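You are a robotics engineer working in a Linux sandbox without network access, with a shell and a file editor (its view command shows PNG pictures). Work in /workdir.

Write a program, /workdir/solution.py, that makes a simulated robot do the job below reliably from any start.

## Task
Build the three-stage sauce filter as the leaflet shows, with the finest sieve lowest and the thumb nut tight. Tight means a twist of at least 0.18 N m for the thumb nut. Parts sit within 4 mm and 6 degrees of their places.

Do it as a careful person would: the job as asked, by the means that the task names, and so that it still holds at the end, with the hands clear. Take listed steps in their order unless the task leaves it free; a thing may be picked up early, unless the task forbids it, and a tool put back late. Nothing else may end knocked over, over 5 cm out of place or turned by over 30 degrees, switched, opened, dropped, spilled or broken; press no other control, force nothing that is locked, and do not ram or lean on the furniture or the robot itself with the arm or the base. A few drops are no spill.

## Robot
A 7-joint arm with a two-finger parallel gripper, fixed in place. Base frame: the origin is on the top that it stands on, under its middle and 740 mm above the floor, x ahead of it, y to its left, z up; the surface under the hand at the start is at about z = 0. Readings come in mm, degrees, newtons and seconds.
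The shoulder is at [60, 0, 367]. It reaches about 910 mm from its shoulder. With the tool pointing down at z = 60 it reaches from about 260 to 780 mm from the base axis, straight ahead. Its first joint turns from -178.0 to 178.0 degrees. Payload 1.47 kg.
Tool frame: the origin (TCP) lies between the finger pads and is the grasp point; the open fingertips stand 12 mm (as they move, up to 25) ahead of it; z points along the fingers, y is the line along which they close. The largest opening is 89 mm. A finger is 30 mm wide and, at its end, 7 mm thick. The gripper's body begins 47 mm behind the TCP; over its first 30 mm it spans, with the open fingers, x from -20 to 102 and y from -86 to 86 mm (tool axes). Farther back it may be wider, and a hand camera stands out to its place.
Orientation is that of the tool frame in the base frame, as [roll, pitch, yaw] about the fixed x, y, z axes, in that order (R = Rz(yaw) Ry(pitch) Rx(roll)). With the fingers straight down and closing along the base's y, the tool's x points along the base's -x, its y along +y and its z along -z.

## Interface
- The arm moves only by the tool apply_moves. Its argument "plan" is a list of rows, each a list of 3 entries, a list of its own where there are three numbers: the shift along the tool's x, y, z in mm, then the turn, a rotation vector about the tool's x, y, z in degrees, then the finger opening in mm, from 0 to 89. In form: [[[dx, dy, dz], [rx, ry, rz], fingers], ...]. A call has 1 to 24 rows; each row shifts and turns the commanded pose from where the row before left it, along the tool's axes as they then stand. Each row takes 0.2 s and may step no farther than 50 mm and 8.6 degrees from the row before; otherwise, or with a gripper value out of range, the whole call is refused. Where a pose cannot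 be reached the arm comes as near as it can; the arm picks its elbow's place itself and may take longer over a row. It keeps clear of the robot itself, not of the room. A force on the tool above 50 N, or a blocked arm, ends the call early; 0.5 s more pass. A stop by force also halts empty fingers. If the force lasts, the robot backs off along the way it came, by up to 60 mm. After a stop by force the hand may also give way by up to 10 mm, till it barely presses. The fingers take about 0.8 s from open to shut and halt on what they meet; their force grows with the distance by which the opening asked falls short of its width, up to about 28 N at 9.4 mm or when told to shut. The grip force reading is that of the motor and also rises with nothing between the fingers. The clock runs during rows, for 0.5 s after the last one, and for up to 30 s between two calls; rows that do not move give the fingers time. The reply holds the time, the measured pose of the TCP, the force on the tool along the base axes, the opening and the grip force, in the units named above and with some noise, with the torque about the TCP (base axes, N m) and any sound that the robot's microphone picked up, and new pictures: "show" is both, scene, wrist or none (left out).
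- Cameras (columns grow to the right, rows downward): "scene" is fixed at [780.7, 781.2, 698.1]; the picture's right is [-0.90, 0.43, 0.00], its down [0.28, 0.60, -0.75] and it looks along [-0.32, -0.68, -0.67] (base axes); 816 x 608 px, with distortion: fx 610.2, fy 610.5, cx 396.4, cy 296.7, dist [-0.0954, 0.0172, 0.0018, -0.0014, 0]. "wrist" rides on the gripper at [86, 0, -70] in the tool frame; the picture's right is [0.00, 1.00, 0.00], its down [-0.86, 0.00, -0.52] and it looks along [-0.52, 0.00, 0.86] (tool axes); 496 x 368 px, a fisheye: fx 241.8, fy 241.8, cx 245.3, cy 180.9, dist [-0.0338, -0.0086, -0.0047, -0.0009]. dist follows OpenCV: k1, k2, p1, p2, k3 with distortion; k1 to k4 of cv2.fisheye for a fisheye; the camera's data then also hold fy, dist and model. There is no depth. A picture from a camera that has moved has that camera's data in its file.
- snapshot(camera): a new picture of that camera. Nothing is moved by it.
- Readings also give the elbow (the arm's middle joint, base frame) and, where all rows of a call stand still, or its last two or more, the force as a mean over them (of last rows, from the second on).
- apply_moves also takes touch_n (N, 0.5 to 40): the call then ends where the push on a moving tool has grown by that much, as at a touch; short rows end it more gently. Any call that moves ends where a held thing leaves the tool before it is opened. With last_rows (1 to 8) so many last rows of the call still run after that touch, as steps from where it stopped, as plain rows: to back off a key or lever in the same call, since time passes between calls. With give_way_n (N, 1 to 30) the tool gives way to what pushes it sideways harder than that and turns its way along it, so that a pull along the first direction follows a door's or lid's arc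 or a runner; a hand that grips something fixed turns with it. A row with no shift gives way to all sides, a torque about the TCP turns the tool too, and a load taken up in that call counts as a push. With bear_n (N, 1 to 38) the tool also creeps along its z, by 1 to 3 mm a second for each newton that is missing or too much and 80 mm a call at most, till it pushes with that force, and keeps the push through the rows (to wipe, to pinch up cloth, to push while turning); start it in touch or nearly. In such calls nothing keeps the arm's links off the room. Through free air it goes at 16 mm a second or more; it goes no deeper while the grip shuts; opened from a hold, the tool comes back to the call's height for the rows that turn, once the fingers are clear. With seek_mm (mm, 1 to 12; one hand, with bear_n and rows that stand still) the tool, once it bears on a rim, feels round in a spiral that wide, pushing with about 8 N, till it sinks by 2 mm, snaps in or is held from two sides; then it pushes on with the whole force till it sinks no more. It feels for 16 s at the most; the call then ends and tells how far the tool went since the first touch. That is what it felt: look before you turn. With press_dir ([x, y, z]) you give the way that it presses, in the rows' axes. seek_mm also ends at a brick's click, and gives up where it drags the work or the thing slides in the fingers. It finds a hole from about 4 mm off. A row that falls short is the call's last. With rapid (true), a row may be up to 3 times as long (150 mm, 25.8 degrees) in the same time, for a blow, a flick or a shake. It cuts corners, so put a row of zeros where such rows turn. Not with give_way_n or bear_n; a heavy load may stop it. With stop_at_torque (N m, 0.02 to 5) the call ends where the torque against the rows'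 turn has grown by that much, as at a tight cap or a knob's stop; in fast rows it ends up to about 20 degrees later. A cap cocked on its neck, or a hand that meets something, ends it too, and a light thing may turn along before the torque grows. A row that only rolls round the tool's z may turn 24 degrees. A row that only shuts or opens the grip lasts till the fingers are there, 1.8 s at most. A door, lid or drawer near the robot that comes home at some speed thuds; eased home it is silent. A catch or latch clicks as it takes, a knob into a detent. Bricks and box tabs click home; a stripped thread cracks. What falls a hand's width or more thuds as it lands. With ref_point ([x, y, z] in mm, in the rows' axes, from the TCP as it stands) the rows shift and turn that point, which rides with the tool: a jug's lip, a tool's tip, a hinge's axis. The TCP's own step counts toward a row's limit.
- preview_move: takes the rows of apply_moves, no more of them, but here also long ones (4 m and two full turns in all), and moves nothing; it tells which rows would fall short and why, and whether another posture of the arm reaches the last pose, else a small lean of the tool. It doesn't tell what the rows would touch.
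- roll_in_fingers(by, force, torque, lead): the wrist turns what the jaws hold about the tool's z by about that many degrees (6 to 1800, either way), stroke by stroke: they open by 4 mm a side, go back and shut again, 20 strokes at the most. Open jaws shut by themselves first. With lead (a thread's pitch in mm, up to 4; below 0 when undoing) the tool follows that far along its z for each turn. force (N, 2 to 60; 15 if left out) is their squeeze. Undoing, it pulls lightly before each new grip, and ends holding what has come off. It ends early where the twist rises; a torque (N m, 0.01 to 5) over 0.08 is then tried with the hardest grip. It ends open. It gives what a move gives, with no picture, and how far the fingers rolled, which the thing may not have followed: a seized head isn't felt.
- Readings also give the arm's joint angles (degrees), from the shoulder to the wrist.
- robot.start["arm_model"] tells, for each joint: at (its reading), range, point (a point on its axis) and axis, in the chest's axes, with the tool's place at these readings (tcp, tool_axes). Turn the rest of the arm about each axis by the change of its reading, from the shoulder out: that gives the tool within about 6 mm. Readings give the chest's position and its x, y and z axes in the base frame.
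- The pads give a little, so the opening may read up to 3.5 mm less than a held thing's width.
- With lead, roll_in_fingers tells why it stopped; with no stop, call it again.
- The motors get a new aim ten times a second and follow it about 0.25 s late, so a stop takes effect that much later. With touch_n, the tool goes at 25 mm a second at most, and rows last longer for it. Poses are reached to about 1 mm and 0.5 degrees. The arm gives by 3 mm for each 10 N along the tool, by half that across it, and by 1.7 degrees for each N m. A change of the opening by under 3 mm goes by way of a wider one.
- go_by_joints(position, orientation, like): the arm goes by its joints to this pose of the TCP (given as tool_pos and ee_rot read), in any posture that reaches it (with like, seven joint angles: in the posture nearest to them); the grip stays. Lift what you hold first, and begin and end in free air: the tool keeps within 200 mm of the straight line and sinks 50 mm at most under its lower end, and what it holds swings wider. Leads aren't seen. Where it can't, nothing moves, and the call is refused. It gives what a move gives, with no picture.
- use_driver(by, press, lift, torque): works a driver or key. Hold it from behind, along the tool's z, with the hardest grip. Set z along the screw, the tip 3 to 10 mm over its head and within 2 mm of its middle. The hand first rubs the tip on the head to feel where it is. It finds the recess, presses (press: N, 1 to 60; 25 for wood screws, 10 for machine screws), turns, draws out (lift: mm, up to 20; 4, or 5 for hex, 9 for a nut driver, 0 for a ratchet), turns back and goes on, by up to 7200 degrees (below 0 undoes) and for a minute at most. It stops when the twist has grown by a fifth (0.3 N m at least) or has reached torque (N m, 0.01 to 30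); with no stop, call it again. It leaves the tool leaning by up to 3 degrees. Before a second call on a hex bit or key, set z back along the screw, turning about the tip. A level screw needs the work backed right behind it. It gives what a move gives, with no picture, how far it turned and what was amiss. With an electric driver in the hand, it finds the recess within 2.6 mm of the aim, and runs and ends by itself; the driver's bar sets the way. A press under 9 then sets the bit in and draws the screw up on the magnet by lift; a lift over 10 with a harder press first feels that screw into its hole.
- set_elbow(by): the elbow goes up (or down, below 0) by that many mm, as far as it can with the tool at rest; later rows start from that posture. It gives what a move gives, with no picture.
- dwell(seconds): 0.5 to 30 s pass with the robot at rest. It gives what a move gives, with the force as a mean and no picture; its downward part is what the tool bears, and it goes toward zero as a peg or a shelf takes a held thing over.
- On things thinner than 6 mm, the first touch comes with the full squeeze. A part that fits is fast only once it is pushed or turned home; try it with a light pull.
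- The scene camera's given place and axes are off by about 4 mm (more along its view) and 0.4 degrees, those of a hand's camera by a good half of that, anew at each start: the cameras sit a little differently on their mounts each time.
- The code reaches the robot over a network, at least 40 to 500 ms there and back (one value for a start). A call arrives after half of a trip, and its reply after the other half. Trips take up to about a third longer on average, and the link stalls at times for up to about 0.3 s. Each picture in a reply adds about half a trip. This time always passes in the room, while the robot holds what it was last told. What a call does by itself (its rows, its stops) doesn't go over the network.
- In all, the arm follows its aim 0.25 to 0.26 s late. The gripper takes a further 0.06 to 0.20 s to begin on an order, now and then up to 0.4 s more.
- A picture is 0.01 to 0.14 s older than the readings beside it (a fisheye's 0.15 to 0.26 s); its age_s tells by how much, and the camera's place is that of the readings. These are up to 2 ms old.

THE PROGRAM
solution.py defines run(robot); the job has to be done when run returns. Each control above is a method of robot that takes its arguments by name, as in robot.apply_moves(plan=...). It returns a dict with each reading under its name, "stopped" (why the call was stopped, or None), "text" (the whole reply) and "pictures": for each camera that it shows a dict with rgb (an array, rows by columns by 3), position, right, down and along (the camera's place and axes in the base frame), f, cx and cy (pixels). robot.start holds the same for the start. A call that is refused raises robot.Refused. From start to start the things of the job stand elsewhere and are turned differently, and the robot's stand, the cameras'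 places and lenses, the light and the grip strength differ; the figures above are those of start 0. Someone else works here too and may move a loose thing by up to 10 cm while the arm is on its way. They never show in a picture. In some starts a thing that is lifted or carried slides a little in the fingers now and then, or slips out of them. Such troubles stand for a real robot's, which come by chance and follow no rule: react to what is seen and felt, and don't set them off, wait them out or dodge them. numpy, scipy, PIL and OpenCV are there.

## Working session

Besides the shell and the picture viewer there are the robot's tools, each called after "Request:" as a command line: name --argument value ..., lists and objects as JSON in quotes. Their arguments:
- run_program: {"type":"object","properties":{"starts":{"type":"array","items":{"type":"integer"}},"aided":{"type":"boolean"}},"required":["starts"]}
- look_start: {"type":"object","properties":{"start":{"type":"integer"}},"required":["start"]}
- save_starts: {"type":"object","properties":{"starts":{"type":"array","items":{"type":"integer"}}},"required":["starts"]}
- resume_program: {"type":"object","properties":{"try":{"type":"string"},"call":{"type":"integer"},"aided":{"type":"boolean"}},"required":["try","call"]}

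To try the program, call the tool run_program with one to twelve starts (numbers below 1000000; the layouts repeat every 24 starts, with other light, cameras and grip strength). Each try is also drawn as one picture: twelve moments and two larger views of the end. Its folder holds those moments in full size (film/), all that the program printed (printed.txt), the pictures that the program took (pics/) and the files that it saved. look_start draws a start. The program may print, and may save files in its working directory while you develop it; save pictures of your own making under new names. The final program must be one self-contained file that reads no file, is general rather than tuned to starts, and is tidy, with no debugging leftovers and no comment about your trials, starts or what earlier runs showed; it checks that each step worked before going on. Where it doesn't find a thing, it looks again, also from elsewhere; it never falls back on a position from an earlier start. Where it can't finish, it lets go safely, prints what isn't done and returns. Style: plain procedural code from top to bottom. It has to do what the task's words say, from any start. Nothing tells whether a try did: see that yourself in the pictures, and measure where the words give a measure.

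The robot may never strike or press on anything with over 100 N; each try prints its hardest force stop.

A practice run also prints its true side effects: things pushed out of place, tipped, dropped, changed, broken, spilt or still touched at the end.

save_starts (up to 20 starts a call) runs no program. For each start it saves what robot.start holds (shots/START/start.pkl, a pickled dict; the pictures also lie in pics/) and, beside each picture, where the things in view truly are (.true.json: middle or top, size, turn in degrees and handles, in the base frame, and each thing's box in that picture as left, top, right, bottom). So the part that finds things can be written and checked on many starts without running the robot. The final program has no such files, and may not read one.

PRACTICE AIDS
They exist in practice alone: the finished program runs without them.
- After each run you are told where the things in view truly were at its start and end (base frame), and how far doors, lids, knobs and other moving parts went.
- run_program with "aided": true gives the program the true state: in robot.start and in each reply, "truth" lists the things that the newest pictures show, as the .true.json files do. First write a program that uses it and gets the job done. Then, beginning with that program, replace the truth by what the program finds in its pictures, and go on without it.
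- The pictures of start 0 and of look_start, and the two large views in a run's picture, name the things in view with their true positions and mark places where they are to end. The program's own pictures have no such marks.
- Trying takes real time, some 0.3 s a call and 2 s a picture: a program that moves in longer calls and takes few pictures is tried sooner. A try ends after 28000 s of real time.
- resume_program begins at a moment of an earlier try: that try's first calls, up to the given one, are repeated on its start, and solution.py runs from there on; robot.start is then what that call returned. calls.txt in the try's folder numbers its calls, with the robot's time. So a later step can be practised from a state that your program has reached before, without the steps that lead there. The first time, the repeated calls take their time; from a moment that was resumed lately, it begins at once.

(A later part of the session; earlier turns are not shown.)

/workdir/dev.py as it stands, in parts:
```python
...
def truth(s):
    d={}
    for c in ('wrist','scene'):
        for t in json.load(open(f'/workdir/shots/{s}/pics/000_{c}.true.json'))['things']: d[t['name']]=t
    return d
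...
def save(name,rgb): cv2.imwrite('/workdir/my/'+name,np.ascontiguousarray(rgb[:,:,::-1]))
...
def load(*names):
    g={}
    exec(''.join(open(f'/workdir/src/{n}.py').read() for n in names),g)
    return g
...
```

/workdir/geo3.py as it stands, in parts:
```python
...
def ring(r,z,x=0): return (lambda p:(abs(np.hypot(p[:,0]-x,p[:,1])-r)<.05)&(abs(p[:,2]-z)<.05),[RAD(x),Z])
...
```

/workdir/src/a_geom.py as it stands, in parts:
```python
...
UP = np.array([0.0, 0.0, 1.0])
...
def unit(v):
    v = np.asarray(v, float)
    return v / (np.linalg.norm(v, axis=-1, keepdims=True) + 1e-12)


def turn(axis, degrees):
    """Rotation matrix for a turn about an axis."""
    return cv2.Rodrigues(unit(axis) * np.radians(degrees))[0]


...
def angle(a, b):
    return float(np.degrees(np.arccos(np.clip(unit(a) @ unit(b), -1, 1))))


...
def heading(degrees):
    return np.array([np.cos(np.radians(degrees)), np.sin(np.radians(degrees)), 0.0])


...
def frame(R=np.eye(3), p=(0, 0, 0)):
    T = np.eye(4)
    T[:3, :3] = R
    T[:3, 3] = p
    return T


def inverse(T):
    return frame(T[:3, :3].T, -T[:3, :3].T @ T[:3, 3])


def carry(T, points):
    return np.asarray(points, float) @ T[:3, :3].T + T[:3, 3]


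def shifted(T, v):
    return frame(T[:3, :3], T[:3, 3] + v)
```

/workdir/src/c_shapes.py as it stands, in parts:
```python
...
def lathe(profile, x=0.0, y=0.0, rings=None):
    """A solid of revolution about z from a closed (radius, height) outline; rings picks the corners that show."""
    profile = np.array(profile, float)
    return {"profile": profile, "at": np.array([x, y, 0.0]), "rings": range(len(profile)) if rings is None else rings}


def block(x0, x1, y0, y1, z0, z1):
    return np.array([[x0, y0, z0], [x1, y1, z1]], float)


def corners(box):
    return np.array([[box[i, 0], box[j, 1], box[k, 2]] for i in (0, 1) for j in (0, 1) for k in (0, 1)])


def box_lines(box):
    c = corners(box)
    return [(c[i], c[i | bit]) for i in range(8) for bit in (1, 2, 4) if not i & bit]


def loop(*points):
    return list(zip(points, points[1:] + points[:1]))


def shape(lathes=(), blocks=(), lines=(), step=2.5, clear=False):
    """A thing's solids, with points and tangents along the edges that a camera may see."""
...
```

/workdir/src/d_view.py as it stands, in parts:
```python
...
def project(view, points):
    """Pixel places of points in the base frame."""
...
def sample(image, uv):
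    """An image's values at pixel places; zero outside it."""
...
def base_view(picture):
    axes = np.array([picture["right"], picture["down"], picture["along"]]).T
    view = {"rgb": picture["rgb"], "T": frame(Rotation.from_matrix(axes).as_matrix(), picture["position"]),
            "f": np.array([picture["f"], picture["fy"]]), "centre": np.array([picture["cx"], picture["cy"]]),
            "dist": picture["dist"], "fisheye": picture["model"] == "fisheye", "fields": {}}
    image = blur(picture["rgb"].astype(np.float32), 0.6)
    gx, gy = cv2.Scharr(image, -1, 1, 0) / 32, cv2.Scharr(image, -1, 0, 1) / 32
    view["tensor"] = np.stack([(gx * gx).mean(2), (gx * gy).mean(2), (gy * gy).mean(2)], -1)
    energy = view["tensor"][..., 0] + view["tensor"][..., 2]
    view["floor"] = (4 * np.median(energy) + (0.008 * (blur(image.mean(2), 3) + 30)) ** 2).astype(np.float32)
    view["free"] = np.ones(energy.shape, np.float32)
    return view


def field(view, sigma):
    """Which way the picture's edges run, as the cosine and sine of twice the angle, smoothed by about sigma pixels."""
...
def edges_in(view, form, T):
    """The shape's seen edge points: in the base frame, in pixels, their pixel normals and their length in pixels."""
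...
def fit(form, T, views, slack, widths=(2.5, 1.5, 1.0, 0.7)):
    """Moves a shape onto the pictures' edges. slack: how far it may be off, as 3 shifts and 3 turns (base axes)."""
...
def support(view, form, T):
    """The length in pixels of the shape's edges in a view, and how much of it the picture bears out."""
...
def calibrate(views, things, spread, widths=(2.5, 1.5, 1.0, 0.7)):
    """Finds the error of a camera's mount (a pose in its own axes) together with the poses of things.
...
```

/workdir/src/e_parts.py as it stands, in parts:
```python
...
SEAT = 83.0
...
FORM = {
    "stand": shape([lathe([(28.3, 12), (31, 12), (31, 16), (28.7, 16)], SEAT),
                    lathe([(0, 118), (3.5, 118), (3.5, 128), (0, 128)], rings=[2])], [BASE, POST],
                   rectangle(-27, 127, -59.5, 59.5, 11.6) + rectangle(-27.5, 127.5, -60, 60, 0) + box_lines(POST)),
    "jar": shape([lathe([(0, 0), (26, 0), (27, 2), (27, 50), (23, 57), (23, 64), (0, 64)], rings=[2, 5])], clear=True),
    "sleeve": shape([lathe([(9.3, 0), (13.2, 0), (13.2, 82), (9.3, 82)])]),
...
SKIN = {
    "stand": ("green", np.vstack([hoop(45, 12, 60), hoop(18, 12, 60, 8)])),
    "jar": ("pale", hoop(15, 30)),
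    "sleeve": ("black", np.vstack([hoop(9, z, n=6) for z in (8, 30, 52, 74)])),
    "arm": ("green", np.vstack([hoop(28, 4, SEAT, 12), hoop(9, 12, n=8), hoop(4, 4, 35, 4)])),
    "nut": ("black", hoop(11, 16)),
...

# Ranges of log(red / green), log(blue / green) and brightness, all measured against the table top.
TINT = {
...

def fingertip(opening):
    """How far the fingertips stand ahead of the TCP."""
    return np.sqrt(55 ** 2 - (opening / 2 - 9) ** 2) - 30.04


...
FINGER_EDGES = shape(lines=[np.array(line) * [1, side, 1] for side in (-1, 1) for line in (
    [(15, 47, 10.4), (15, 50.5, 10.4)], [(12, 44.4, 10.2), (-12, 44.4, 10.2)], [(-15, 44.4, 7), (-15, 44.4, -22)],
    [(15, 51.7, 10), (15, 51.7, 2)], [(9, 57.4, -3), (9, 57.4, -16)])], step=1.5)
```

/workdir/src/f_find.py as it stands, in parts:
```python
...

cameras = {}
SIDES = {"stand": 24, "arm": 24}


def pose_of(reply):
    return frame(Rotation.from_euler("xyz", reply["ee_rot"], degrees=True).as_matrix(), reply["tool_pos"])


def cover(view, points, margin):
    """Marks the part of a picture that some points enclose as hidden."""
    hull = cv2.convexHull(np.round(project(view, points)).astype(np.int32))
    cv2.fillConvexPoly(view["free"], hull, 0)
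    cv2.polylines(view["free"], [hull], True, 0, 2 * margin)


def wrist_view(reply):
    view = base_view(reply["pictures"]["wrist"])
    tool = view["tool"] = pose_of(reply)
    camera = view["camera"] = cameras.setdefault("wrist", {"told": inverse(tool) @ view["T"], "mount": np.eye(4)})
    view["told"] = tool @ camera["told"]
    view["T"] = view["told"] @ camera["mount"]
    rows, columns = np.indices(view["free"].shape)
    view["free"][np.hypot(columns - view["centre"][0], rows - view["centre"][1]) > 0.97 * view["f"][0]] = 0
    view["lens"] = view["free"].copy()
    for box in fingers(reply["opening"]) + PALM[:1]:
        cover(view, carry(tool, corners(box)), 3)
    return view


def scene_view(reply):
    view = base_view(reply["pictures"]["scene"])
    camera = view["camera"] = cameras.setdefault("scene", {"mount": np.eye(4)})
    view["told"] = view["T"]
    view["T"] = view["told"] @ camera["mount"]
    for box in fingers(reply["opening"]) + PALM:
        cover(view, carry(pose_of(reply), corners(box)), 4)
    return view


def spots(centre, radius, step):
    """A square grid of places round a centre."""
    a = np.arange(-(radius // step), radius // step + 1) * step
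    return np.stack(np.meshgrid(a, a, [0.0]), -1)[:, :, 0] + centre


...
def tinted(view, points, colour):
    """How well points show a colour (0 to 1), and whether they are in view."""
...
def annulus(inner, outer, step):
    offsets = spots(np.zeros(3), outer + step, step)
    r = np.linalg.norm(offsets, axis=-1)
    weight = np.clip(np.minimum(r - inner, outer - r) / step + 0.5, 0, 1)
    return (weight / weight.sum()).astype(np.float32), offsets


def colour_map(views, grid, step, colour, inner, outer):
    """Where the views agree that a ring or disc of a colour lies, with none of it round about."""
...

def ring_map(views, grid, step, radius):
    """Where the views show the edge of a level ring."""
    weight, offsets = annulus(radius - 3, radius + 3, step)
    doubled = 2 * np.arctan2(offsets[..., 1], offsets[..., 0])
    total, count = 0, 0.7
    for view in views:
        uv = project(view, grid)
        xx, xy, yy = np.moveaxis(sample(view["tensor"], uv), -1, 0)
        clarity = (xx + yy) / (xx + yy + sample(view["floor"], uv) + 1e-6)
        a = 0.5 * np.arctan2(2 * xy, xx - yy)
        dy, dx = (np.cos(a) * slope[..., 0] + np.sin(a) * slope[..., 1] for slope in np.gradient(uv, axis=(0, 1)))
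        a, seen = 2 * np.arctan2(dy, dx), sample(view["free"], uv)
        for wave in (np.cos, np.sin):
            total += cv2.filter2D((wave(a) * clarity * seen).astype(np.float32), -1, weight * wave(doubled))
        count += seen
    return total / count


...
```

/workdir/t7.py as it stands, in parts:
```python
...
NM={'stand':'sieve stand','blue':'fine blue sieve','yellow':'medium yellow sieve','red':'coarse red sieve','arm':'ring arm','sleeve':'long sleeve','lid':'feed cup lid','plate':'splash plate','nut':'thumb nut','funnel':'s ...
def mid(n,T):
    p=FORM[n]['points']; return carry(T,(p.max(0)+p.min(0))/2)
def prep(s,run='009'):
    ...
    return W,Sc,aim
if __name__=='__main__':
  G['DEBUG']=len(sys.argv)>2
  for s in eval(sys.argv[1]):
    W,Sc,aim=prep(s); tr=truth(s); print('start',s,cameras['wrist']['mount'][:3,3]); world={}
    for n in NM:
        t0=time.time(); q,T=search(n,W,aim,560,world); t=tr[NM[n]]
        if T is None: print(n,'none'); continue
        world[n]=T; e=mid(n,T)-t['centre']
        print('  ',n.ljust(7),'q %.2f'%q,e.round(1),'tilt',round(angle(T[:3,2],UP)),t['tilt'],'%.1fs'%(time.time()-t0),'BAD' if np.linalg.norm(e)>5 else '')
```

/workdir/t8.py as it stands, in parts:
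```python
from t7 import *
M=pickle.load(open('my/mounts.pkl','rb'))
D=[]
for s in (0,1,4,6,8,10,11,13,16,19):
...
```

```bash
cd /workdir; python3 - <<'E'
s=open('src/e_parts.py').read()
s=s.replace('''"jar": shape([lathe([(0, 0), (26, 0), (27, 2), (27, 50), (23, 57), (23, 64), (0, 64)], rings=[2, 5])], clear=True),''',
'''"jar": shape([lathe([(0, 0), (26.4, 0.5), (27, 2), (27, 51), (23, 58), (23, 63), (22.2, 64), (0, 64)], rings=[1, 6])],
                 clear=True),''')
s=s.replace('''# Ranges of log''','''# What gives a thing away: the heights and the inner and outer radius of a ring, of its colour or, if pale, of its edges.
CLUE = {
    "stand": [(12, -9, 55)], "jar": [(1, 24, 29), (64, 20, 25)], "sleeve": [(15, -9, 12)], "arm": [(6, 23, 33)],
    "nut": [(18, -9, 14)], "funnel": [(52, 25, 30)], "blue": [(20, 24, 30)], "yellow": [(20, 24, 30)],
    "red": [(20, 24, 30)], "cup": [(43, 25, 30)], "plate": [(24, -9, 6)], "lid": [(20, -9, 9)], "holder": [(30, 21, 28)],
}

# Ranges of log''')
open('src/e_parts.py','w').write(s)
s=open('src/d_view.py').read()
s=s.replace('(4 * np.median(energy) + (0.008 *','(3 * np.median(energy) + (0.006 *')
open('src/d_view.py','w').write(s)
s=open('src/f_find.py').read()
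a=s.index('def ring_map'); 
s=s[:a]+'''def ring_map(views, grid, step, inner, outer):
    """Where the views show the edge of a level ring."""
    weight, offsets = annulus(inner, outer, step)
    doubled = 2 * np.arctan2(offsets[..., 1], offsets[..., 0])
    total, count = 0, 0.7
    for view in views:
        uv = project(view, grid)
        ways = sample(field(view, 0.5), uv)
        a = 0.5 * np.arctan2(ways[..., 1], ways[..., 0])
        dy, dx = (np.cos(a) * slope[..., 0] + np.sin(a) * slope[..., 1] for slope in np.gradient(uv, axis=(0, 1)))
        a, clarity = 2 * np.arctan2(dy, dx), np.hypot(ways[..., 0], ways[..., 1])
        for wave in (np.cos, np.sin):
            total += cv2.filter2D((wave(a) * clarity).astype(np.float32), -1, weight * wave(doubled))
        count += sample(view["free"], uv)
    return total / count


def clues(name, views, centre, radius, others):
    """Places where a thing may be, the likeliest first."""
    colour, step = SKIN[name][0], 2.5
    grid = spots(centre * [1, 1, 0], radius + 40, step)
    score = np.max([sum(ring_map(views, grid + (floor + z) * UP, step, inner, outer) if colour == "pale" else
                        colour_map(views, grid + (floor + z) * UP, step, colour, inner, outer)
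                        for z, inner, outer in CLUE[name]) for floor in (0, 10)], 0)
    points = grid.reshape(-1, 3)
    score = score.ravel() * (robot_gap(points + 90 * UP) > 0) * (np.linalg.norm((points - centre)[:, :2], axis=1) < radius)
    found, least = [], 0.02
    while len(found) < 4 and score.max() > least:
        place, best = points[score.argmax()], score.max()
        score[np.linalg.norm(points - place, axis=1) < 0.8 * CLUE[name][0][2] + 18] = 0
        if all(gap(other, T, place[None] + 20 * UP)[0] > -3 for other, T in others.items()):
            found.append(place)
            least = max(least, 0.3 * best)
    return found


def middle(name):
    """The point of a thing that its clues point at."""
    return np.array({"stand": [50.0, 0, 12], "arm": [SEAT, 0, 4]}.get(name, SKIN[name][1].mean(0)))


def rests(name):
    """Groups of poses in which a thing may have come to rest, its middle over the origin."""
    if name in ("stand", "arm"):
        groups = [[(turn(UP, a), 0 if name == "stand" else 6) for a in range(0, 360, 9)]]
    else:
        leans = {"nut": [(63, 0), (63, 10), (90, 0), (90, 10)], "sleeve": [(90, 3), (76, 0)],
                 "holder": []}.get(name, [(10, 0), (21, 0)])
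        groups = [[(np.eye(3), 0), (np.eye(3), 10)],
                  [(turn(heading(a), tilt), z) for tilt, z in leans
                   for a in range(0, 360, {"nut": 30, "sleeve": 15}.get(name, 45))]]
    return [[frame(R, -R @ middle(name) * [1, 1, 0] + (z - (FORM[name]["points"] @ R[2]).min()) * UP) for R, z in group]
            for group in groups if group]


def sweep(name, T, views, radius, step):
    """Slides a pose over the table; gives the best score and where it was."""
    offsets = spots(np.zeros(3), radius, step).reshape(-1, 1, 3)
    colour, skin = SKIN[name]
    edge, shade, count = np.zeros(len(offsets)), 0, 1e-6
    for view in views:
        points, _, normals, length = edges_in(view, FORM[name], T)
        if len(points) < 20:
            continue
        pick = slice(None, None, len(points) // 70 + 1)
        nx, ny = normals[pick].T
        scale = view["f"][0] / np.linalg.norm(T[:3, 3] - view["T"][:3, 3])
        ways = sample(field(view, 0.6 * step * scale), project(view, points[pick] + offsets))
        edge += (ways[..., 0] * (nx * nx - ny * ny) + ways[..., 1] * 2 * nx * ny) @ length[pick] / length[pick].sum()
        shade += tinted(view, carry(T, skin[::2]) + offsets, colour)[0].mean(1)
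        count += 1
    score = edge / (count + 0.5) * (0.3 + shade / count)
    return score.max(), shifted(T, offsets[score.argmax(), 0])


def quality(name, T, views):
    """How well the views bear a pose out: the share of its edges that show, less where its colour is missing."""
    length, shown = np.sum([support(view, FORM[name], T) for view in views], 0)
    colour, skin = SKIN[name]
    shade, seen = np.sum([tinted(view, carry(T, skin), colour) for view in views], (0, 2))
    return shown / (length + 40) * min(1, 0.3 + shade / (seen + 1e-6))


def settle(name, T, views, widths=(2.5, 1.5, 1.0, 0.7)):
    """Fits a pose to the views."""
    if name in ("stand", "holder", "leaflet"):
        return fit(FORM[name], T, views, [8, 8, 0.01, 0.01, 0.01, 5], widths)
    return fit(FORM[name], T, views, [5, 5, 4, 8, 8, 8], widths)


def without(view, things):
    """A view in which some things are covered."""
    view = dict(view, free=view["free"].copy(), fields={})
    for name, T in things.items():
        cover(view, carry(T, FORM[name]["points"]), 1)
    return view


def search(name, views, centre, radius, world):
    """The best pose for a thing within some way of a centre, with its quality."""
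    others = {other: T for other, T in world.items() if other != name and {name, other} != {"funnel", "holder"}}
    if SKIN[name][0] == "pale":
        views = [without(view, {n: T for n, T in others.items() if n not in ("stand", "leaflet")}) for view in views]
    best = (0.0, None)
    for place in clues(name, views, centre, radius, others):
        for group in rests(name):
            reach, step = (32, 4) if name in ("sleeve", "stand") else (12, 3)
            tries = sorted((sweep(name, shifted(T, place), views, reach, step) for T in group), key=lambda one: -one[0])
            for _, T in tries[:1 if len(group) < 3 else 3]:
                T = settle(name, T, views, (3.5, 2.5, 1.5, 1.0, 0.7))
                if all(gap(other, pose, carry(T, SKIN[name][1])).min() > -4 for other, pose in others.items()):
                    best = max(best, (quality(name, T, views), T), key=lambda one: one[0])
                if DEBUG: print("   ", name, len(group), place.round(), round(_, 2), round(quality(name, T, views), 2), carry(T, [0,0,0]).round(), round(angle(T[:3,2],UP)))
            if best[0] > SURE:
                return best
    return best
DEBUG=0
SURE=0.66
'''
s=s.replace('SIDES = {"stand": 24, "arm": 24}\n','')
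open('src/f_find.py','w').write(s)
s=open('src/e_parts.py').read()
a=s.index('def fingertip')
s=s[:a]+'''def box_gap(box, points):
    d = abs(points - box.mean(0)) - (box[1] - box[0]) / 2
    return np.linalg.norm(np.maximum(d, 0), axis=-1) + np.minimum(d.max(-1), 0)


def drum_gap(radius, low, high, points):
    a, b = np.hypot(points[..., 0], points[..., 1]) - radius, abs(points[..., 2] - (low + high) / 2) - (high - low) / 2
    return np.hypot(np.maximum(a, 0), np.maximum(b, 0)) + np.minimum(np.maximum(a, b), 0)


def gap(name, T, points):
    """Distance of points from a thing, taken as solid; below zero inside it."""
    p = carry(inverse(T), points)
    if name == "leaflet":
        return np.maximum(box_gap(block(0, 193, -210, 210, -50, 265), p), p @ [-0.867, 0, 0.498])
    gaps = [box_gap(box, p) for box in FORM[name]["blocks"]]
    for solid in FORM[name]["lathes"]:
        r, z = solid["profile"].T
        for radius in np.unique(r[r > 0]):
            if radius == r.max() or np.ptp(z[r >= radius]) > np.ptp(z[r > radius]):
                gaps.append(drum_gap(radius, z[r >= radius].min(), z[r >= radius].max(), p - solid["at"]))
    return np.min(gaps, 0)


def robot_gap(points):
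    """Distance of points from the robot's own plate and column."""
    return np.minimum(box_gap(block(-145, 145, -132, 212, 0, 102), points), drum_gap(66, 0, 450, points - [60, 0, 0]))


'''+s[a:]
open('src/e_parts.py','w').write(s)
s=open('t7.py').read()
a=s.index("    W,Sc,aim=prep(s); tr")
s=s[:a]+'''    W,Sc,aim=prep(s); tr=truth(s); print('start',s,cameras['wrist']['mount'][:3,3]); world={}
    sc=max(Sc[1:],key=lambda v:v['free'].mean()); V=W; out=[]
    for n in list(NM)+['holder']:
        if n=='funnel':
            th=[[FORM[k],T,[5,5,2,3,3,3] if k!='stand' else [5,5,.3,.01,.01,2]] for k,T in world.items()]
            cameras['wrist']['mount']=calibrate(W,th+[[FINGER_EDGES,None,[1e-3]*6]],[3,3,3,.2,.2,.2],(1.5,1,.7))
            world={k:t[1] for k,t in zip(world,th)}
            cameras['scene']['mount']=calibrate([sc],[[f,T,[.01]*6] for f,T,_ in th],[4,4,6,.4,.4,.4],(6,4,2.5,1.5,1,.7)); V=W+[sc]
            print('   mounts',cameras['wrist']['mount'][:3,3]-M[s][:3,3],cameras['scene']['mount'][:3,3]-M[s,'scene'][:3,3])
        t0=time.time(); q,T=search(n,V,aim,560,world)
        if T is None: out.append(n+' none'); continue
        world[n]=T
        if n=='holder': out.append(f'holder {q:.2f} {T[:3,3].round()} {np.linalg.norm((T-world["funnel"])[:2,3]):.0f}'); continue
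        t=tr[NM[n]]; e=np.linalg.norm(mid(n,T)-t['centre']); dt=angle(T[:3,2],UP)-t['tilt']
        out.append(f"{n} {q:.2f} {e:.0f}mm {dt:.0f}d {time.time()-t0:.0f}s"+(' BAD' if e>5 or abs(dt)>10 else ''))
    print('   '+' | '.join(out),flush=True)
'''
s=s.replace("if __name__","M=pickle.load(open('my/mounts.pkl','rb'))\nif __name__")
open('t7.py','w').write(s)
E
export OMP_NUM_THREADS=1 OPENBLAS_NUM_THREADS=1; (python3 t7.py "[0,1,4,6,8,10]" > o1.txt 2>&1 & python3 t7.py "[11,13,14,16,19]" > o2.txt 2>&1; wait); cat o1.txt o2.txt
```

```text
start 0 [-3.7   3.81 -1.29]
   mounts [-1.67 -1.31 -1.11] [0.68 0.33 0.99]
   stand 0.47 3mm 0d 5s | blue 0.56 1mm 0d 1s | yellow 0.50 3mm 1d 1s | red 0.55 2mm 1d 1s | arm 0.61 1mm 0d 3s | sleeve 0.61 2mm 0d 4s | lid 0.56 2mm 0d 2s | plate 0.45 3mm 0d 2s | nut 0.56 1mm 9d 3s | funnel 0.61 1mm 1d 4s | cup 0.26 531mm 7d 3s BAD | jar 0.54 0mm 0d 5s | holder 0.05 [ 679. -133.    0.] 455
start 1 [ 1.47  2.79 -5.11]
   mounts [-1.17 -0.44 -0.17] [-0.44  0.09  0.66]
   stand 0.47 3mm 0d 5s | blue 0.55 2mm 1d 1s | yellow 0.50 3mm 1d 1s | red 0.52 3mm 5d 1s | arm 0.23 277mm 9d 3s BAD | sleeve 0.64 2mm 1d 3s | lid 0.18 483mm 21d 2s BAD | plate 0.54 1mm 0d 2s | nut 0.53 2mm 3d 2s | funnel 0.37 466mm 6d 4s BAD | cup 0.18 12mm 11d 3s BAD | jar 0.19 541mm 6d 5s BAD | holder 0.63 [587. 347.  10.] 513
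start 4 [-4.13  2.78 -1.05]
   mounts [-1.95 -0.1  -0.66] [-2.27  3.22  3.1 ]
   stand 0.48 2mm 0d 5s | blue 0.60 1mm 0d 1s | yellow 0.51 2mm 1d 1s | red 0.58 1mm 1d 1s | arm 0.55 2mm -0d 3s | sleeve 0.70 1mm 0d 2s | lid 0.67 1mm 3d 1s | plate 0.44 1mm 5d 2s | nut 0.56 2mm 2d 3s | funnel 0.54 2mm 1d 4s | cup 0.51 1mm 1d 4s | jar 0.44 2mm 1d 5s | holder 0.16 [ 194. -177.    0.] 6
start 6 [-0.06 -0.69 -0.64]
   mounts [-1.23  0.94 -0.43] [1.81 0.49 1.32]
   stand 0.45 3mm 0d 5s | blue 0.53 4mm 2d 1s | yellow 0.52 4mm 2d 1s | red 0.54 2mm 2d 1s | arm 0.23 262mm 9d 3s BAD | sleeve 0.58 1mm 1d 4s | lid 0.62 2mm 2d 2s | plate 0.51 1mm 1d 2s | nut 0.36 5mm -48d 2s BAD | funnel 0.58 1mm 1d 4s | cup 0.27 521mm 11d 3s BAD | jar 0.20 506mm 9d 5s BAD | holder 0.05 [472. 676.   0.] 349
start 8 [ 2.39  2.03 -2.09]
   mounts [0.73 2.53 0.69] [-1.89 -0.89  2.91]
   stand 0.45 3mm 0d 5s | blue 0.45 4mm 6d 1s | yellow 0.48 5mm 3d 1s | red 0.58 3mm 1d 1s | arm 0.21 319mm 0d 3s BAD | sleeve 0.57 1mm 1d 4s | lid 0.70 2mm 1d 1s | plate 0.53 2mm 2d 2s | nut 0.35 360mm -43d 2s BAD | funnel 0.54 0mm 1d 4s | cup 0.25 503mm 17d 3s BAD | jar 0.21 661mm 11d 5s BAD | holder 0.08 [412. 691.  -0.] 340
start 10 [ 0.21 -1.12 -2.6 ]
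   mounts [ 0.99 -1.85 -0.32] [-3.75 -0.49 -3.02]
   stand 0.42 2mm 0d 6s | blue 0.60 3mm 1d 1s | yellow 0.52 3mm 1d 1s | red 0.60 2mm 0d 1s | arm 0.55 2mm 2d 3s | sleeve 0.52 0mm 1d 4s | lid 0.56 2mm 1d 2s | plate 0.57 1mm 1d 2s | nut 0.38 1mm 6d 2s | funnel 0.53 1mm 0d 4s | cup 0.29 527mm -12d 3s BAD | jar 0.19 482mm 13d 5s BAD | holder 0.14 [ -97. -312.   10.] 605
start 11 [0.85 2.83 0.09]
   mounts [ 1.29  1.55 -0.26] [1.02 3.41 0.56]
   stand 0.49 2mm 0d 5s | blue 0.56 3mm 3d 1s | yellow 0.57 2mm 1d 1s | red 0.57 1mm 1d 1s | arm 0.62 1mm 1d 3s | sleeve 0.47 1mm 0d 4s | lid 0.71 1mm 2d 1s | plate 0.58 1mm 0d 2s | nut 0.54 2mm 1d 2s | funnel 0.58 1mm 0d 4s | cup 0.22 587mm 22d 3s BAD | jar 0.20 460mm 7d 5s BAD | holder 0.26 [552. 382.  10.] 1
start 13 [-2.44 -0.98  0.61]
   mounts [-1.89  2.4   0.54] [ 2.88 -0.11 -0.66]
   stand 0.46 3mm 0d 5s | blue 0.55 3mm 1d 1s | yellow 0.54 3mm 1d 1s | red 0.62 2mm 0d 1s | arm 0.52 2mm 1d 3s | sleeve 0.38 6mm 2d 4s BAD | lid 0.70 2mm 2d 1s | plate 0.49 3mm 0d 2s | nut 0.57 2mm 3d 3s | funnel 0.56 1mm 1d 4s | cup 0.53 2mm 2d 3s | jar 0.50 1mm 1d 5s | holder 0.15 [331. -63.   0.] 5
start 14 [ 2.06 -1.95 -3.66]
   mounts [ 0.82 -2.29 -1.07] [-3.73  0.85 -0.22]
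   stand 0.49 3mm 0d 5s | blue 0.56 4mm 1d 1s | yellow 0.55 1mm 4d 1s | red 0.61 2mm 1d 1s | arm 0.56 2mm -1d 3s | sleeve 0.69 1mm 0d 2s | lid 0.34 293mm 14d 2s BAD | plate 0.50 1mm 1d 2s | nut 0.60 2mm 5d 3s | funnel 0.61 1mm 1d 4s | cup 0.25 19mm 29d 3s BAD | jar 0.22 182mm -9d 4s BAD | holder 0.12 [804. -84.  -0.] 469
start 16 [-2.96  0.73 -4.4 ]
   mounts [-1.13 -2.08 -1.  ] [1.14 0.05 0.  ]
   stand 0.48 2mm 0d 5s | blue 0.52 2mm 5d 1s | yellow 0.51 3mm 2d 1s | red 0.56 3mm 2d 1s | arm 0.46 3mm -3d 3s | sleeve 0.38 1mm -0d 4s | lid 0.28 200mm 9d 2s BAD | plate 0.54 2mm 4d 2s | nut 0.47 453mm 56d 2s BAD | funnel 0.60 1mm 1d 4s | cup 0.13 475mm 6d 3s BAD | jar 0.21 179mm 3d 5s BAD | holder 0.04 [357. 528.  10.] 313
start 19 [-0.36 -1.29  2.72]
   mounts [ 0.33 -1.3  -0.73] [ 0.51 -2.53  0.36]
   stand 0.51 2mm 0d 5s | blue 0.49 2mm 1d 1s | yellow 0.56 2mm 1d 1s | red 0.54 1mm 1d 1s | arm 0.57 1mm 0d 3s | sleeve 0.61 1mm 0d 4s | lid 0.65 1mm 1d 2s | plate 0.58 1mm 2d 2s | nut 0.37 1mm 5d 3s | funnel 0.61 0mm 0d 4s | cup 0.16 124mm 24d 3s BAD | jar 0.22 494mm 13d 5s BAD | holder 0.78 [516. 276.  10.] 223
```

```bash
cd /workdir; export OMP_NUM_THREADS=1 OPENBLAS_NUM_THREADS=1; python3 t7.py "[1]" d 2>&1 | grep -v -e blue -e yellow -e ' red' | cut -c1-110 | awk '!s[$1$2$3$4$5]++' | head -70; python3 -c "
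from dev import *
for n,t in truth(1).items(): print(n,t['centre'],t['tilt'])"
```

```text
start 1 [ 1.47  2.79 -5.11]
    stand 40 [496. 187.   0.] 0.63 0.47 [550. 146.   0.] 0
    stand 40 [546. 149.   0.] 0.6 0.47 [550. 146.   0.] 0
    stand 40 [ 181. -156.    0.] 0.21 0.08 [ 223. -100.    0.] 0
    stand 40 [ 146. -103.    0.] 0.18 0.09 [ 204. -135.   -0.] 0
    arm 40 [506. 234.   0.] 0.17 0.23 [575. 204.   4.] 9
    arm 40 [463. 194.   0.] 0.18 0.21 [508. 126.   7.] 12
    arm 40 [551. 152.   0.] 0.13 0.08 [480. 168.  10.] 4
    arm 40 [516. 124.   0.] 0.24 0.14 [592. 162.  -6.] 12
    sleeve 2 [696. 257.   0.] 0.27 0.22 [694. 249.   2.] 3
    sleeve 48 [696. 257.   0.] 0.27 0.17 [708. 265.  25.] 108
    sleeve 2 [653. 417.   0.] 0.69 0.64 [651. 412.  11.] 1
    sleeve 48 [653. 417.   0.] 0.25 0.26 [668. 477.  30.] 95
    sleeve 2 [ 56. 242.   0.] 0.05 0.06 [ 56. 229.  -1.] 4
    sleeve 48 [ 56. 242.   0.] 0.27 0.2 [ 68. 253.  18.] 92
    sleeve 2 [ 83. 237.   0.] 0.06 0.06 [ 56. 229.  -2.] 4
    sleeve 48 [ 83. 237.   0.] 0.27 0.22 [ 66. 171.  15.] 88
    lid 2 [698. 259.   0.] 0.21 0.14 [708. 254.   8.] 8
    lid 16 [698. 259.   0.] 0.25 0.13 [688. 270.  12.] 29
    lid 2 [ 63. 244.   0.] 0.23 0.13 [ 72. 247.  18.] 19
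    lid 16 [ 63. 244.   0.] 0.42 0.18 [ 73. 249.  15.] 24
    lid 2 [658. 437.   0.] 0.29 0.15 [653. 427.   2.] 5
    lid 16 [658. 437.   0.] 0.28 0.14 [653. 425.   4.] 5
    lid 2 [  23. -186.    0.] 0.18 0.17 [  20. -181.    1.] 5
    lid 16 [  23. -186.    0.] 0.24 0.18 [  34. -171.    8.] 21
    plate 2 [696. 254.   0.] 0.31 0.2 [705. 258.   8.] 16
    plate 16 [696. 254.   0.] 0.35 0.14 [702. 257.   9.] 25
    plate 2 [ 73. 242.   0.] 0.15 0.13 [ 87. 257.  10.] 2
    plate 16 [ 73. 242.   0.] 0.25 0.14 [ 94. 246.   7.] 29
    plate 2 [398. -41.   0.] 0.6 0.54 [397. -41.  10.] 0
    plate 16 [398. -41.   0.] 0.52 0.53 [397. -41.  10.] 0
    plate 2 [288. -81.   0.] 0.37 0.27 [296. -76.  11.] 10
    plate 16 [288. -81.   0.] 0.33 0.24 [296. -72.   7.] 16
    nut 2 [696. 257.   0.] 0.7 0.53 [696. 257.  10.] 3
    nut 48 [696. 257.   0.] 0.66 0.4 [711. 277.   6.] 57
    nut 2 [ 61. 244.   0.] 0.19 0.09 [ 66. 236.   0.] 4
    nut 48 [ 61. 244.   0.] 0.22 0.07 [ 80. 256.  21.] 66
    nut 2 [  53. -133.    0.] 0.14 0.08 [  46. -129.   10.] 1
    nut 48 [  53. -133.    0.] 0.2 0.11 [  32. -136.   19.] 62
    nut 2 [ -44. -133.    0.] 0.15 0.06 [ -37. -132.    1.] 3
    nut 48 [ -44. -133.    0.] 0.16 0.06 [ -50. -140.    9.] 62
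   mounts [-1.17 -0.44 -0.17] [-0.44  0.09  0.66]
    funnel 2 [486. 199.   0.] 0.22 0.12 [465. 192.   1.] 12
    funnel 16 [486. 199.   0.] 0.27 0.11 [471. 195.   0.] 10
    funnel 2 [641. 389.   0.] 0.06 0.09 [646. 395.  -5.] 1
    funnel 16 [641. 389.   0.] 0.08 0.08 [654. 407.  -1.] 20
    funnel 2 [296. -83.   0.] 0.49 0.37 [304. -84.   1.] 7
    funnel 16 [296. -83.   0.] 0.48 0.37 [299. -86.   1.] 5
    funnel 2 [ 371. -126.    0.] 0.15 0.09 [ 374. -123.    3.] 10
    funnel 16 [ 371. -126.    0.] 0.17 0.12 [ 387. -104.    8.] 21
    cup 2 [643. 397.   0.] 0.06 0.09 [652. 403.  -2.] 8
    cup 16 [643. 397.   0.] 0.09 0.1 [655. 408.   2.] 18
    cup 2 [488. 202.   0.] 0.23 0.16 [470. 180.   7.] 14
    cup 16 [488. 202.   0.] 0.26 0.15 [485. 203.   2.] 28
    cup 2 [ 366. -131.    0.] 0.18 0.1 [ 374. -145.    3.] 11
    cup 16 [ 366. -131.    0.] 0.18 0.11 [ 363. -126.    6.] 11
    cup 2 [323. -63.   0.] 0.11 0.18 [303. -77.  11.] 11
    cup 16 [323. -63.   0.] 0.13 0.2 [294. -73.  11.] 24
    jar 2 [318.  52.   0.] 0.2 0.19 [320.  50.   9.] 6
    jar 16 [318.  52.   0.] 0.24 0.17 [321.  51.  15.] 24
    jar 2 [403. -46.   0.] 0.1 0.15 [401. -45.   5.] 3
    jar 16 [403. -46.   0.] 0.09 0.06 [401. -46.  -0.] 12
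    jar 2 [ 381. -161.    0.] 0.18 0.12 [ 382. -164.   -0.] 1
    jar 16 [ 381. -161.    0.] 0.21 0.18 [ 382. -159.    5.] 15
    jar 2 [473. 217.   0.] 0.06 0.15 [453. 198.   7.] 11
    jar 16 [473. 217.   0.] 0.11 0.15 [453. 197.   6.] 11
    holder 2 [588. 347.   0.] 0.64 0.63 [587. 347.  10.] 0
    holder 2 [596. 387.   0.] 0.08 0.25 [589. 360.  -0.] 0
sieve stand [513.0, 182.0, 65.0] 0
catch jar [803.0, 289.0, 32.0] 0
long sleeve [650.0, 410.0, 51.0] 0
ring arm [747.0, 369.0, 23.0] 0
steel funnel [595.0, 280.0, 36.0] 0
fine blue sieve [298.0, 69.0, 23.0] 0
medium yellow sieve [378.0, 134.0, 23.0] 0
coarse red sieve [357.0, -141.0, 13.0] 0
feed cup [296.0, -81.0, 32.0] 0
splash plate [397.0, -42.0, 26.0] 0
feed cup lid [472.0, 29.0, 24.0] 0
thumb nut [696.0, 256.0, 22.0] 0
sieve board [349.0, 30.0, 5.0] 0
filter leaflet [718.0, -17.0, 133.0] 0
```

```bash
cd /workdir; python3 - <<'E'
s=open('src/e_parts.py').read()
a=s.index('# What gives'); b=s.index('# Ranges of log')
s=s[:a]+'''# What gives a thing away: level rings of a colour, or of edges, with their height and their inner and outer radius.
CLUE = {
    "stand": [("green", 12, -9, 55)],
    "jar": [("edge", 1, 24, 29), ("edge", 64, 20, 25)],
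    "sleeve": [("black", 15, -9, 12)],
    "arm": [("green", 6, 23, 33), ("edge", 8, 31, 36), ("edge", 4, 20, 25)],
    "nut": [("black", 18, -9, 14)],
    "funnel": [("edge", 52, 25, 30)],
    "blue": [("blue", 20, 24, 30)],
    "yellow": [("yellow", 20, 24, 30)],
    "red": [("red", 20, 24, 30)],
    "cup": [("edge", 43, 25, 30)],
    "plate": [("edge", 2, 22, 28), ("black", 24, -9, 6)],
    "lid": [("edge", 10, 27, 33), ("black", 20, -9, 9)],
    "holder": [("brown", 30, 21, 28)],
}

'''+s[b:]
s=s.replace('''def robot_gap(points):''','''PLINTH = block(-145, 145, -132, 212, 62, 102)


def robot_gap(points):''').replace('box_gap(block(-145, 145, -132, 212, 0, 102), points), drum_gap(66, 0, 450, points - [60, 0, 0]))','box_gap(PLINTH, points), drum_gap(66, 0, 450, points - [60, 0, 0]))')
s=s.replace('''def loop(''','''def loop(''')
open('src/e_parts.py','w').write(s)
s=open('src/f_find.py').read()
a=s.index('def clues'); b=s.index('def middle')
s=s[:a]+'''def clues(name, views, area, others):
    """Places where a thing may be, the likeliest first. The area is a pose on the table with a half length and width."""
    place, half, step = *area, 2.5
    grid = carry(place, spots(np.zeros(3), np.add(half, 40), step))
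    score = np.max([sum(ring_map(views, grid + (floor + z) * UP, step, inner, outer) if kind == "edge" else
                        0.5 * colour_map(views, grid + (floor + z) * UP, step, kind, inner, outer)
                        for kind, z, inner, outer in CLUE[name]) for floor in (0, 10)], 0)
    points, score = grid[16:-16, 16:-16].reshape(-1, 3), score[16:-16, 16:-16].ravel()
    score[robot_gap(points + 80 * UP) < -20] = 0
    found, least = [], 0.02
    while len(found) < 4 and score.max() > least:
        place, best = points[score.argmax()], score.max()
        score[np.linalg.norm(points - place, axis=1) < 0.6 * CLUE[name][0][3] + 18] = 0
        column = place + np.outer([8, 20, 40] if name == "arm" else [20, 40], UP)
        if all(gap(other, T, column).min() > -3 for other, T in others.items()):
            found.append(place)
            least = max(least, 0.3 * best)
    return found


'''+s[b:]
s=s.replace('''    a = np.arange(-(radius // step), radius // step + 1) * step
    return np.stack(np.meshgrid(a, a, [0.0]), -1)[:, :, 0] + centre''','''    x, y = (np.arange(-(r // step), r // step + 1) * step for r in np.broadcast_to(radius, 2))
    return np.stack(np.meshgrid(x, y, [0.0]), -1)[:, :, 0] + centre''')
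s=s.replace('''        cover(view, carry(tool, corners(box)), 3)
''','''        cover(view, carry(tool, corners(box)), 3)
    cover(view, PLINTH_EDGES, 2)
''')
s=s.replace('''        cover(view, carry(pose_of(reply), corners(box)), 4)
''','''        cover(view, carry(pose_of(reply), corners(box)), 4)
    cover(view, PLINTH_EDGES, 2)
''')
s=s.replace('''    hull = cv2.convexHull(np.round(project(view, points)).astype(np.int32))
    cv2.fillConvexPoly(view["free"], hull, 0)
    cv2.polylines(view["free"], [hull], True, 0, 2 * margin)''','''    ahead = unit(points - view["T"][:3, 3]) @ view["T"][:3, 2] > 0.2
    if ahead.any():
        hull = cv2.convexHull(np.round(project(view, points[ahead])).astype(np.int32))
        cv2.fillConvexPoly(view["free"], hull, 0)
        cv2.polylines(view["free"], [hull], True, 0, 2 * margin)''')
s=s.replace('cameras = {}\n','cameras = {}\nPLINTH_EDGES = shape(lines=box_lines(PLINTH), step=20)["points"]\n')
s=s.replace('def search(name, views, centre, radius, world):\n    """The best pose for a thing within some way of a centre, with its quality."""','def search(name, views, area, world):\n    """The best pose for a thing within an area, with its quality."""')
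s=s.replace('''    if SKIN[name][0] == "pale":
        views = [without(view, {n: T for n, T in others.items() if n not in ("stand", "leaflet")}) for view in views]''','''    views = [without(view, {n: T for n, T in others.items() if n != "stand"}) for view in views]''')
s=s.replace('clues(name, views, centre, radius, others)','clues(name, views, area, others)')
s=s.replace('''DEBUG=0''','''

def search_leaflet(views, stand):
    """Looks for the leaflet on either side of the stand, facing it."""
    tries = [sweep("leaflet", stand @ frame(turn(UP, a), [50, 0, 0]) @ frame(p=[190, 0, 0]), views, 170, 12)
             for side in (0, 180) for a in range(side - 20, side + 21, 5)]
    poses = [settle("leaflet", T, views, (6, 4, 2.5, 1.5, 1.0)) for _, T in sorted(tries, key=lambda one: -one[0])[:3]]
    return max(((quality("leaflet", T, views), T) for T in poses), key=lambda one: one[0])
DEBUG=0''')
s=s.replace('pick = slice(None, None, len(points) // 70 + 1)','pick = slice(None, None, len(points) // 70 + 1)')
open('src/f_find.py','w').write(s)
s=open('t7.py').read()
s=s.replace("for n in list(NM)+['holder']:","for n in ['stand','leaflet','blue','yellow','red','sleeve','arm','lid','plate','nut','holder','funnel','cup','jar']:")
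s=s.replace("t0=time.time(); q,T=search(n,V,aim,560,world)","""t0=time.time()
        if n=='leaflet':
            q,T=search_leaflet(W+[sc],world['stand']); world[n]=T; t=tr.get('filter leaflet'); out.append(f"leaflet {q:.2f} {(carry(T,[96.5,0,133])-t['centre']).round() if t else ''} {time.time()-t0:.0f}s"); continue
        q,T=search(n,V,(frame(p=aim),(260,260)) if n=='stand' else (world['stand']@frame(p=[50,0,0]),(300,500)),world)
        if n=='holder' and q<.4: out.append(f'noholder {q:.2f}'); continue""")
s=s.replace("for k,T in world.items()]\n","for k,T in world.items() if k!='leaflet']\n").replace("world={k:t[1] for k,t in zip(world,th)}","world.update({k:t[1] for k,t in zip([k for k in world if k!='leaflet'],th)})")
s=s.replace(""" {np.linalg.norm((T-world["funnel"])[:2,3]):.0f}""","")
open('t7.py','w').write(s)
E
export OMP_NUM_THREADS=1 OPENBLAS_NUM_THREADS=1; (python3 t7.py "[0,1,4,6,8,10]" > o1.txt 2>&1 & python3 t7.py "[11,13,14,16,19]" > o2.txt 2>&1; wait); cat o1.txt o2.txt | grep -v mounts
```

```text
start 0 [-3.7   3.81 -1.29]
   stand 0.47 2mm 0d 5s | leaflet 0.59  1s | blue 0.56 1mm 0d 1s | yellow 0.50 3mm 1d 1s | red 0.55 2mm 1d 1s | sleeve 0.61 2mm 0d 4s | arm 0.61 1mm 0d 4s | lid 0.55 2mm 0d 2s | plate 0.45 3mm 0d 2s | nut 0.56 1mm 9d 2s | noholder 0.21 | funnel 0.61 1mm 1d 3s | cup 0.27 531mm 4d 3s BAD | jar 0.54 0mm 0d 3s
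start 1 [ 1.47  2.79 -5.11]
   stand 0.47 3mm 0d 5s | leaflet 0.51 [-7.  3. -0.] 1s | blue 0.55 2mm 1d 1s | yellow 0.50 3mm 1d 1s | red 0.52 3mm 5d 1s | sleeve 0.64 2mm 1d 4s | arm 0.59 1mm 1d 4s | lid 0.67 2mm 1d 2s | plate 0.18 116mm 19d 2s BAD | nut 0.53 2mm 3d 3s | holder 0.58 [587. 348.  10.] | funnel 0.55 1mm 1d 3s | cup 0.18 453mm 15d 3s BAD | jar 0.18 607mm 15d 3s BAD
start 4 [-4.13  2.78 -1.05]
   stand 0.48 2mm 0d 5s | leaflet 0.50 [ 6.  1. -0.] 1s | blue 0.60 1mm 1d 1s | yellow 0.51 2mm 1d 1s | red 0.58 1mm 1d 1s | sleeve 0.70 1mm -0d 2s | arm 0.55 2mm -0d 4s | lid 0.67 1mm 3d 1s | plate 0.08 230mm 10d 2s BAD | nut 0.56 2mm 2d 2s | noholder 0.15 | funnel 0.54 2mm 1d 3s | cup 0.18 129mm 5d 3s BAD | jar 0.20 178mm 4d 2s BAD
start 6 [-0.06 -0.69 -0.64]
   stand 0.45 3mm 0d 5s | leaflet 0.63  1s | blue 0.53 4mm 2d 1s | yellow 0.52 4mm 2d 1s | red 0.54 2mm 2d 1s | sleeve 0.59 1mm 1d 4s | arm 0.60 1mm 0d 4s | lid 0.62 2mm 2d 2s | plate 0.15 86mm 11d 2s BAD | nut 0.36 5mm -48d 2s BAD | noholder 0.20 | funnel 0.57 1mm 1d 3s | cup 0.26 499mm 12d 2s BAD | jar 0.19 550mm 15d 3s BAD
start 8 [ 2.39  2.03 -2.09]
   stand 0.45 3mm 0d 5s | leaflet 0.20 [-40.  32.   0.] 1s | blue 0.45 2mm 10d 1s | yellow 0.48 5mm 3d 1s | red 0.58 3mm 2d 1s | sleeve 0.57 1mm 1d 3s | arm 0.37 4mm -1d 4s | lid 0.70 2mm 1d 1s | plate 0.17 87mm 1d 2s BAD | nut 0.23 568mm -46d 2s BAD | noholder 0.15 | funnel 0.54 2mm 1d 3s | cup 0.22 503mm 16d 3s BAD | jar 0.19 587mm 10d 3s BAD
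start 10 [ 0.21 -1.12 -2.6 ]
   stand 0.42 2mm 0d 5s | leaflet 0.64 [-0. -0. -0.] 1s | blue 0.60 3mm 1d 1s | yellow 0.52 3mm 1d 1s | red 0.60 2mm 1d 1s | sleeve 0.52 0mm 1d 4s | arm 0.55 2mm 2d 4s | lid 0.56 2mm 1d 2s | plate 0.19 533mm 24d 2s BAD | nut 0.38 1mm 6d 2s | holder 0.71 [322. -62.  10.] | funnel 0.53 1mm 0d 3s | cup 0.22 356mm 15d 3s BAD | jar 0.19 318mm 21d 3s BAD
start 11 [0.85 2.83 0.09]
   stand 0.49 2mm 0d 5s | leaflet 0.45 [ 4. -1. -0.] 1s | blue 0.56 3mm 3d 1s | yellow 0.57 2mm 1d 1s | red 0.57 1mm 1d 1s | sleeve 0.47 1mm 0d 4s | arm 0.62 1mm 1d 4s | lid 0.71 1mm 2d 1s | plate 0.18 179mm 18d 2s BAD | nut 0.54 2mm 1d 2s | noholder 0.25 | funnel 0.58 1mm 0d 3s | cup 0.20 595mm 24d 3s BAD | jar 0.19 460mm 6d 3s BAD
start 13 [-2.44 -0.98  0.61]
   stand 0.46 3mm 0d 5s | leaflet 0.67  1s | blue 0.55 3mm 1d 1s | yellow 0.54 3mm 1d 1s | red 0.62 2mm 0d 1s | sleeve 0.39 7mm 2d 4s BAD | arm 0.52 2mm 1d 4s | lid 0.70 2mm 2d 1s | plate 0.49 3mm 0d 2s | nut 0.57 2mm 3d 2s | noholder 0.15 | funnel 0.56 1mm 1d 3s | cup 0.53 2mm 1d 3s | jar 0.49 1mm 1d 3s
start 14 [ 2.06 -1.95 -3.66]
   stand 0.49 3mm 0d 5s | leaflet 0.59  1s | blue 0.56 4mm 1d 1s | yellow 0.55 1mm 4d 1s | red 0.61 2mm 1d 1s | sleeve 0.69 1mm 0d 1s | arm 0.56 2mm -1d 4s | lid 0.70 1mm 2d 2s | plate 0.18 124mm 27d 2s BAD | nut 0.60 2mm 5d 2s | noholder 0.16 | funnel 0.61 1mm 1d 3s | cup 0.17 469mm 9d 3s BAD | jar 0.17 106mm -8d 3s BAD
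start 16 [-2.96  0.73 -4.4 ]
   stand 0.48 2mm 0d 5s | leaflet 0.65 [ 1. -0. -0.] 1s | blue 0.51 3mm 3d 1s | yellow 0.51 3mm 2d 1s | red 0.56 3mm 2d 1s | sleeve 0.38 1mm 0d 4s | arm 0.46 3mm -3d 4s | lid 0.11 172mm 5d 2s BAD | plate 0.10 259mm 8d 2s BAD | nut 0.47 2mm 11d 2s BAD | noholder 0.18 | funnel 0.60 1mm 2d 3s | cup 0.25 241mm 12d 2s BAD | jar 0.18 628mm 8d 3s BAD
start 19 [-0.36 -1.29  2.72]
   stand 0.51 2mm 0d 5s | leaflet 0.65  1s | blue 0.49 2mm 1d 1s | yellow 0.56 2mm 0d 1s | red 0.54 1mm 1d 1s | sleeve 0.61 1mm 0d 3s | arm 0.59 1mm 0d 4s | lid 0.65 1mm 1d 2s | plate 0.10 218mm 21d 2s BAD | nut 0.37 1mm 5d 2s | holder 0.77 [516. 276.  10.] | funnel 0.61 1mm 0d 3s | cup 0.15 208mm 9d 3s BAD | jar 0.24 593mm 1d 3s BAD
```

```bash
cd /workdir; export OMP_NUM_THREADS=1; cat > t8.py <<'E'
from t7 import *
W,Sc,aim=prep(1)
grid_=spots(np.array([513,182,0.]),400,2.5)
a=np.max([ring_map(W,grid_+z*UP,2.5,25,30) for z in (43,53)],0)
b=np.max([ring_map(W,grid_+z*UP,2.5,24,29)+ring_map(W,grid_+(z+63)*UP,2.5,20,25) for z in (1,11)],0)
print(a.max(),b.max(),np.isnan(a).sum())
f=lambda a:cv2.resize(np.repeat(np.clip(a*500+30,0,255).astype(np.uint8)[::-1,:,None],3,2),(496,496))
save('a.png',grid([f(a),f(b)]+[(v['rgb']*(0.4+0.6*v['free'][...,None])).astype(np.uint8) for v in W],3))
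E
python3 t8.py
```

```text
0.6680667 0.7951611 0
```

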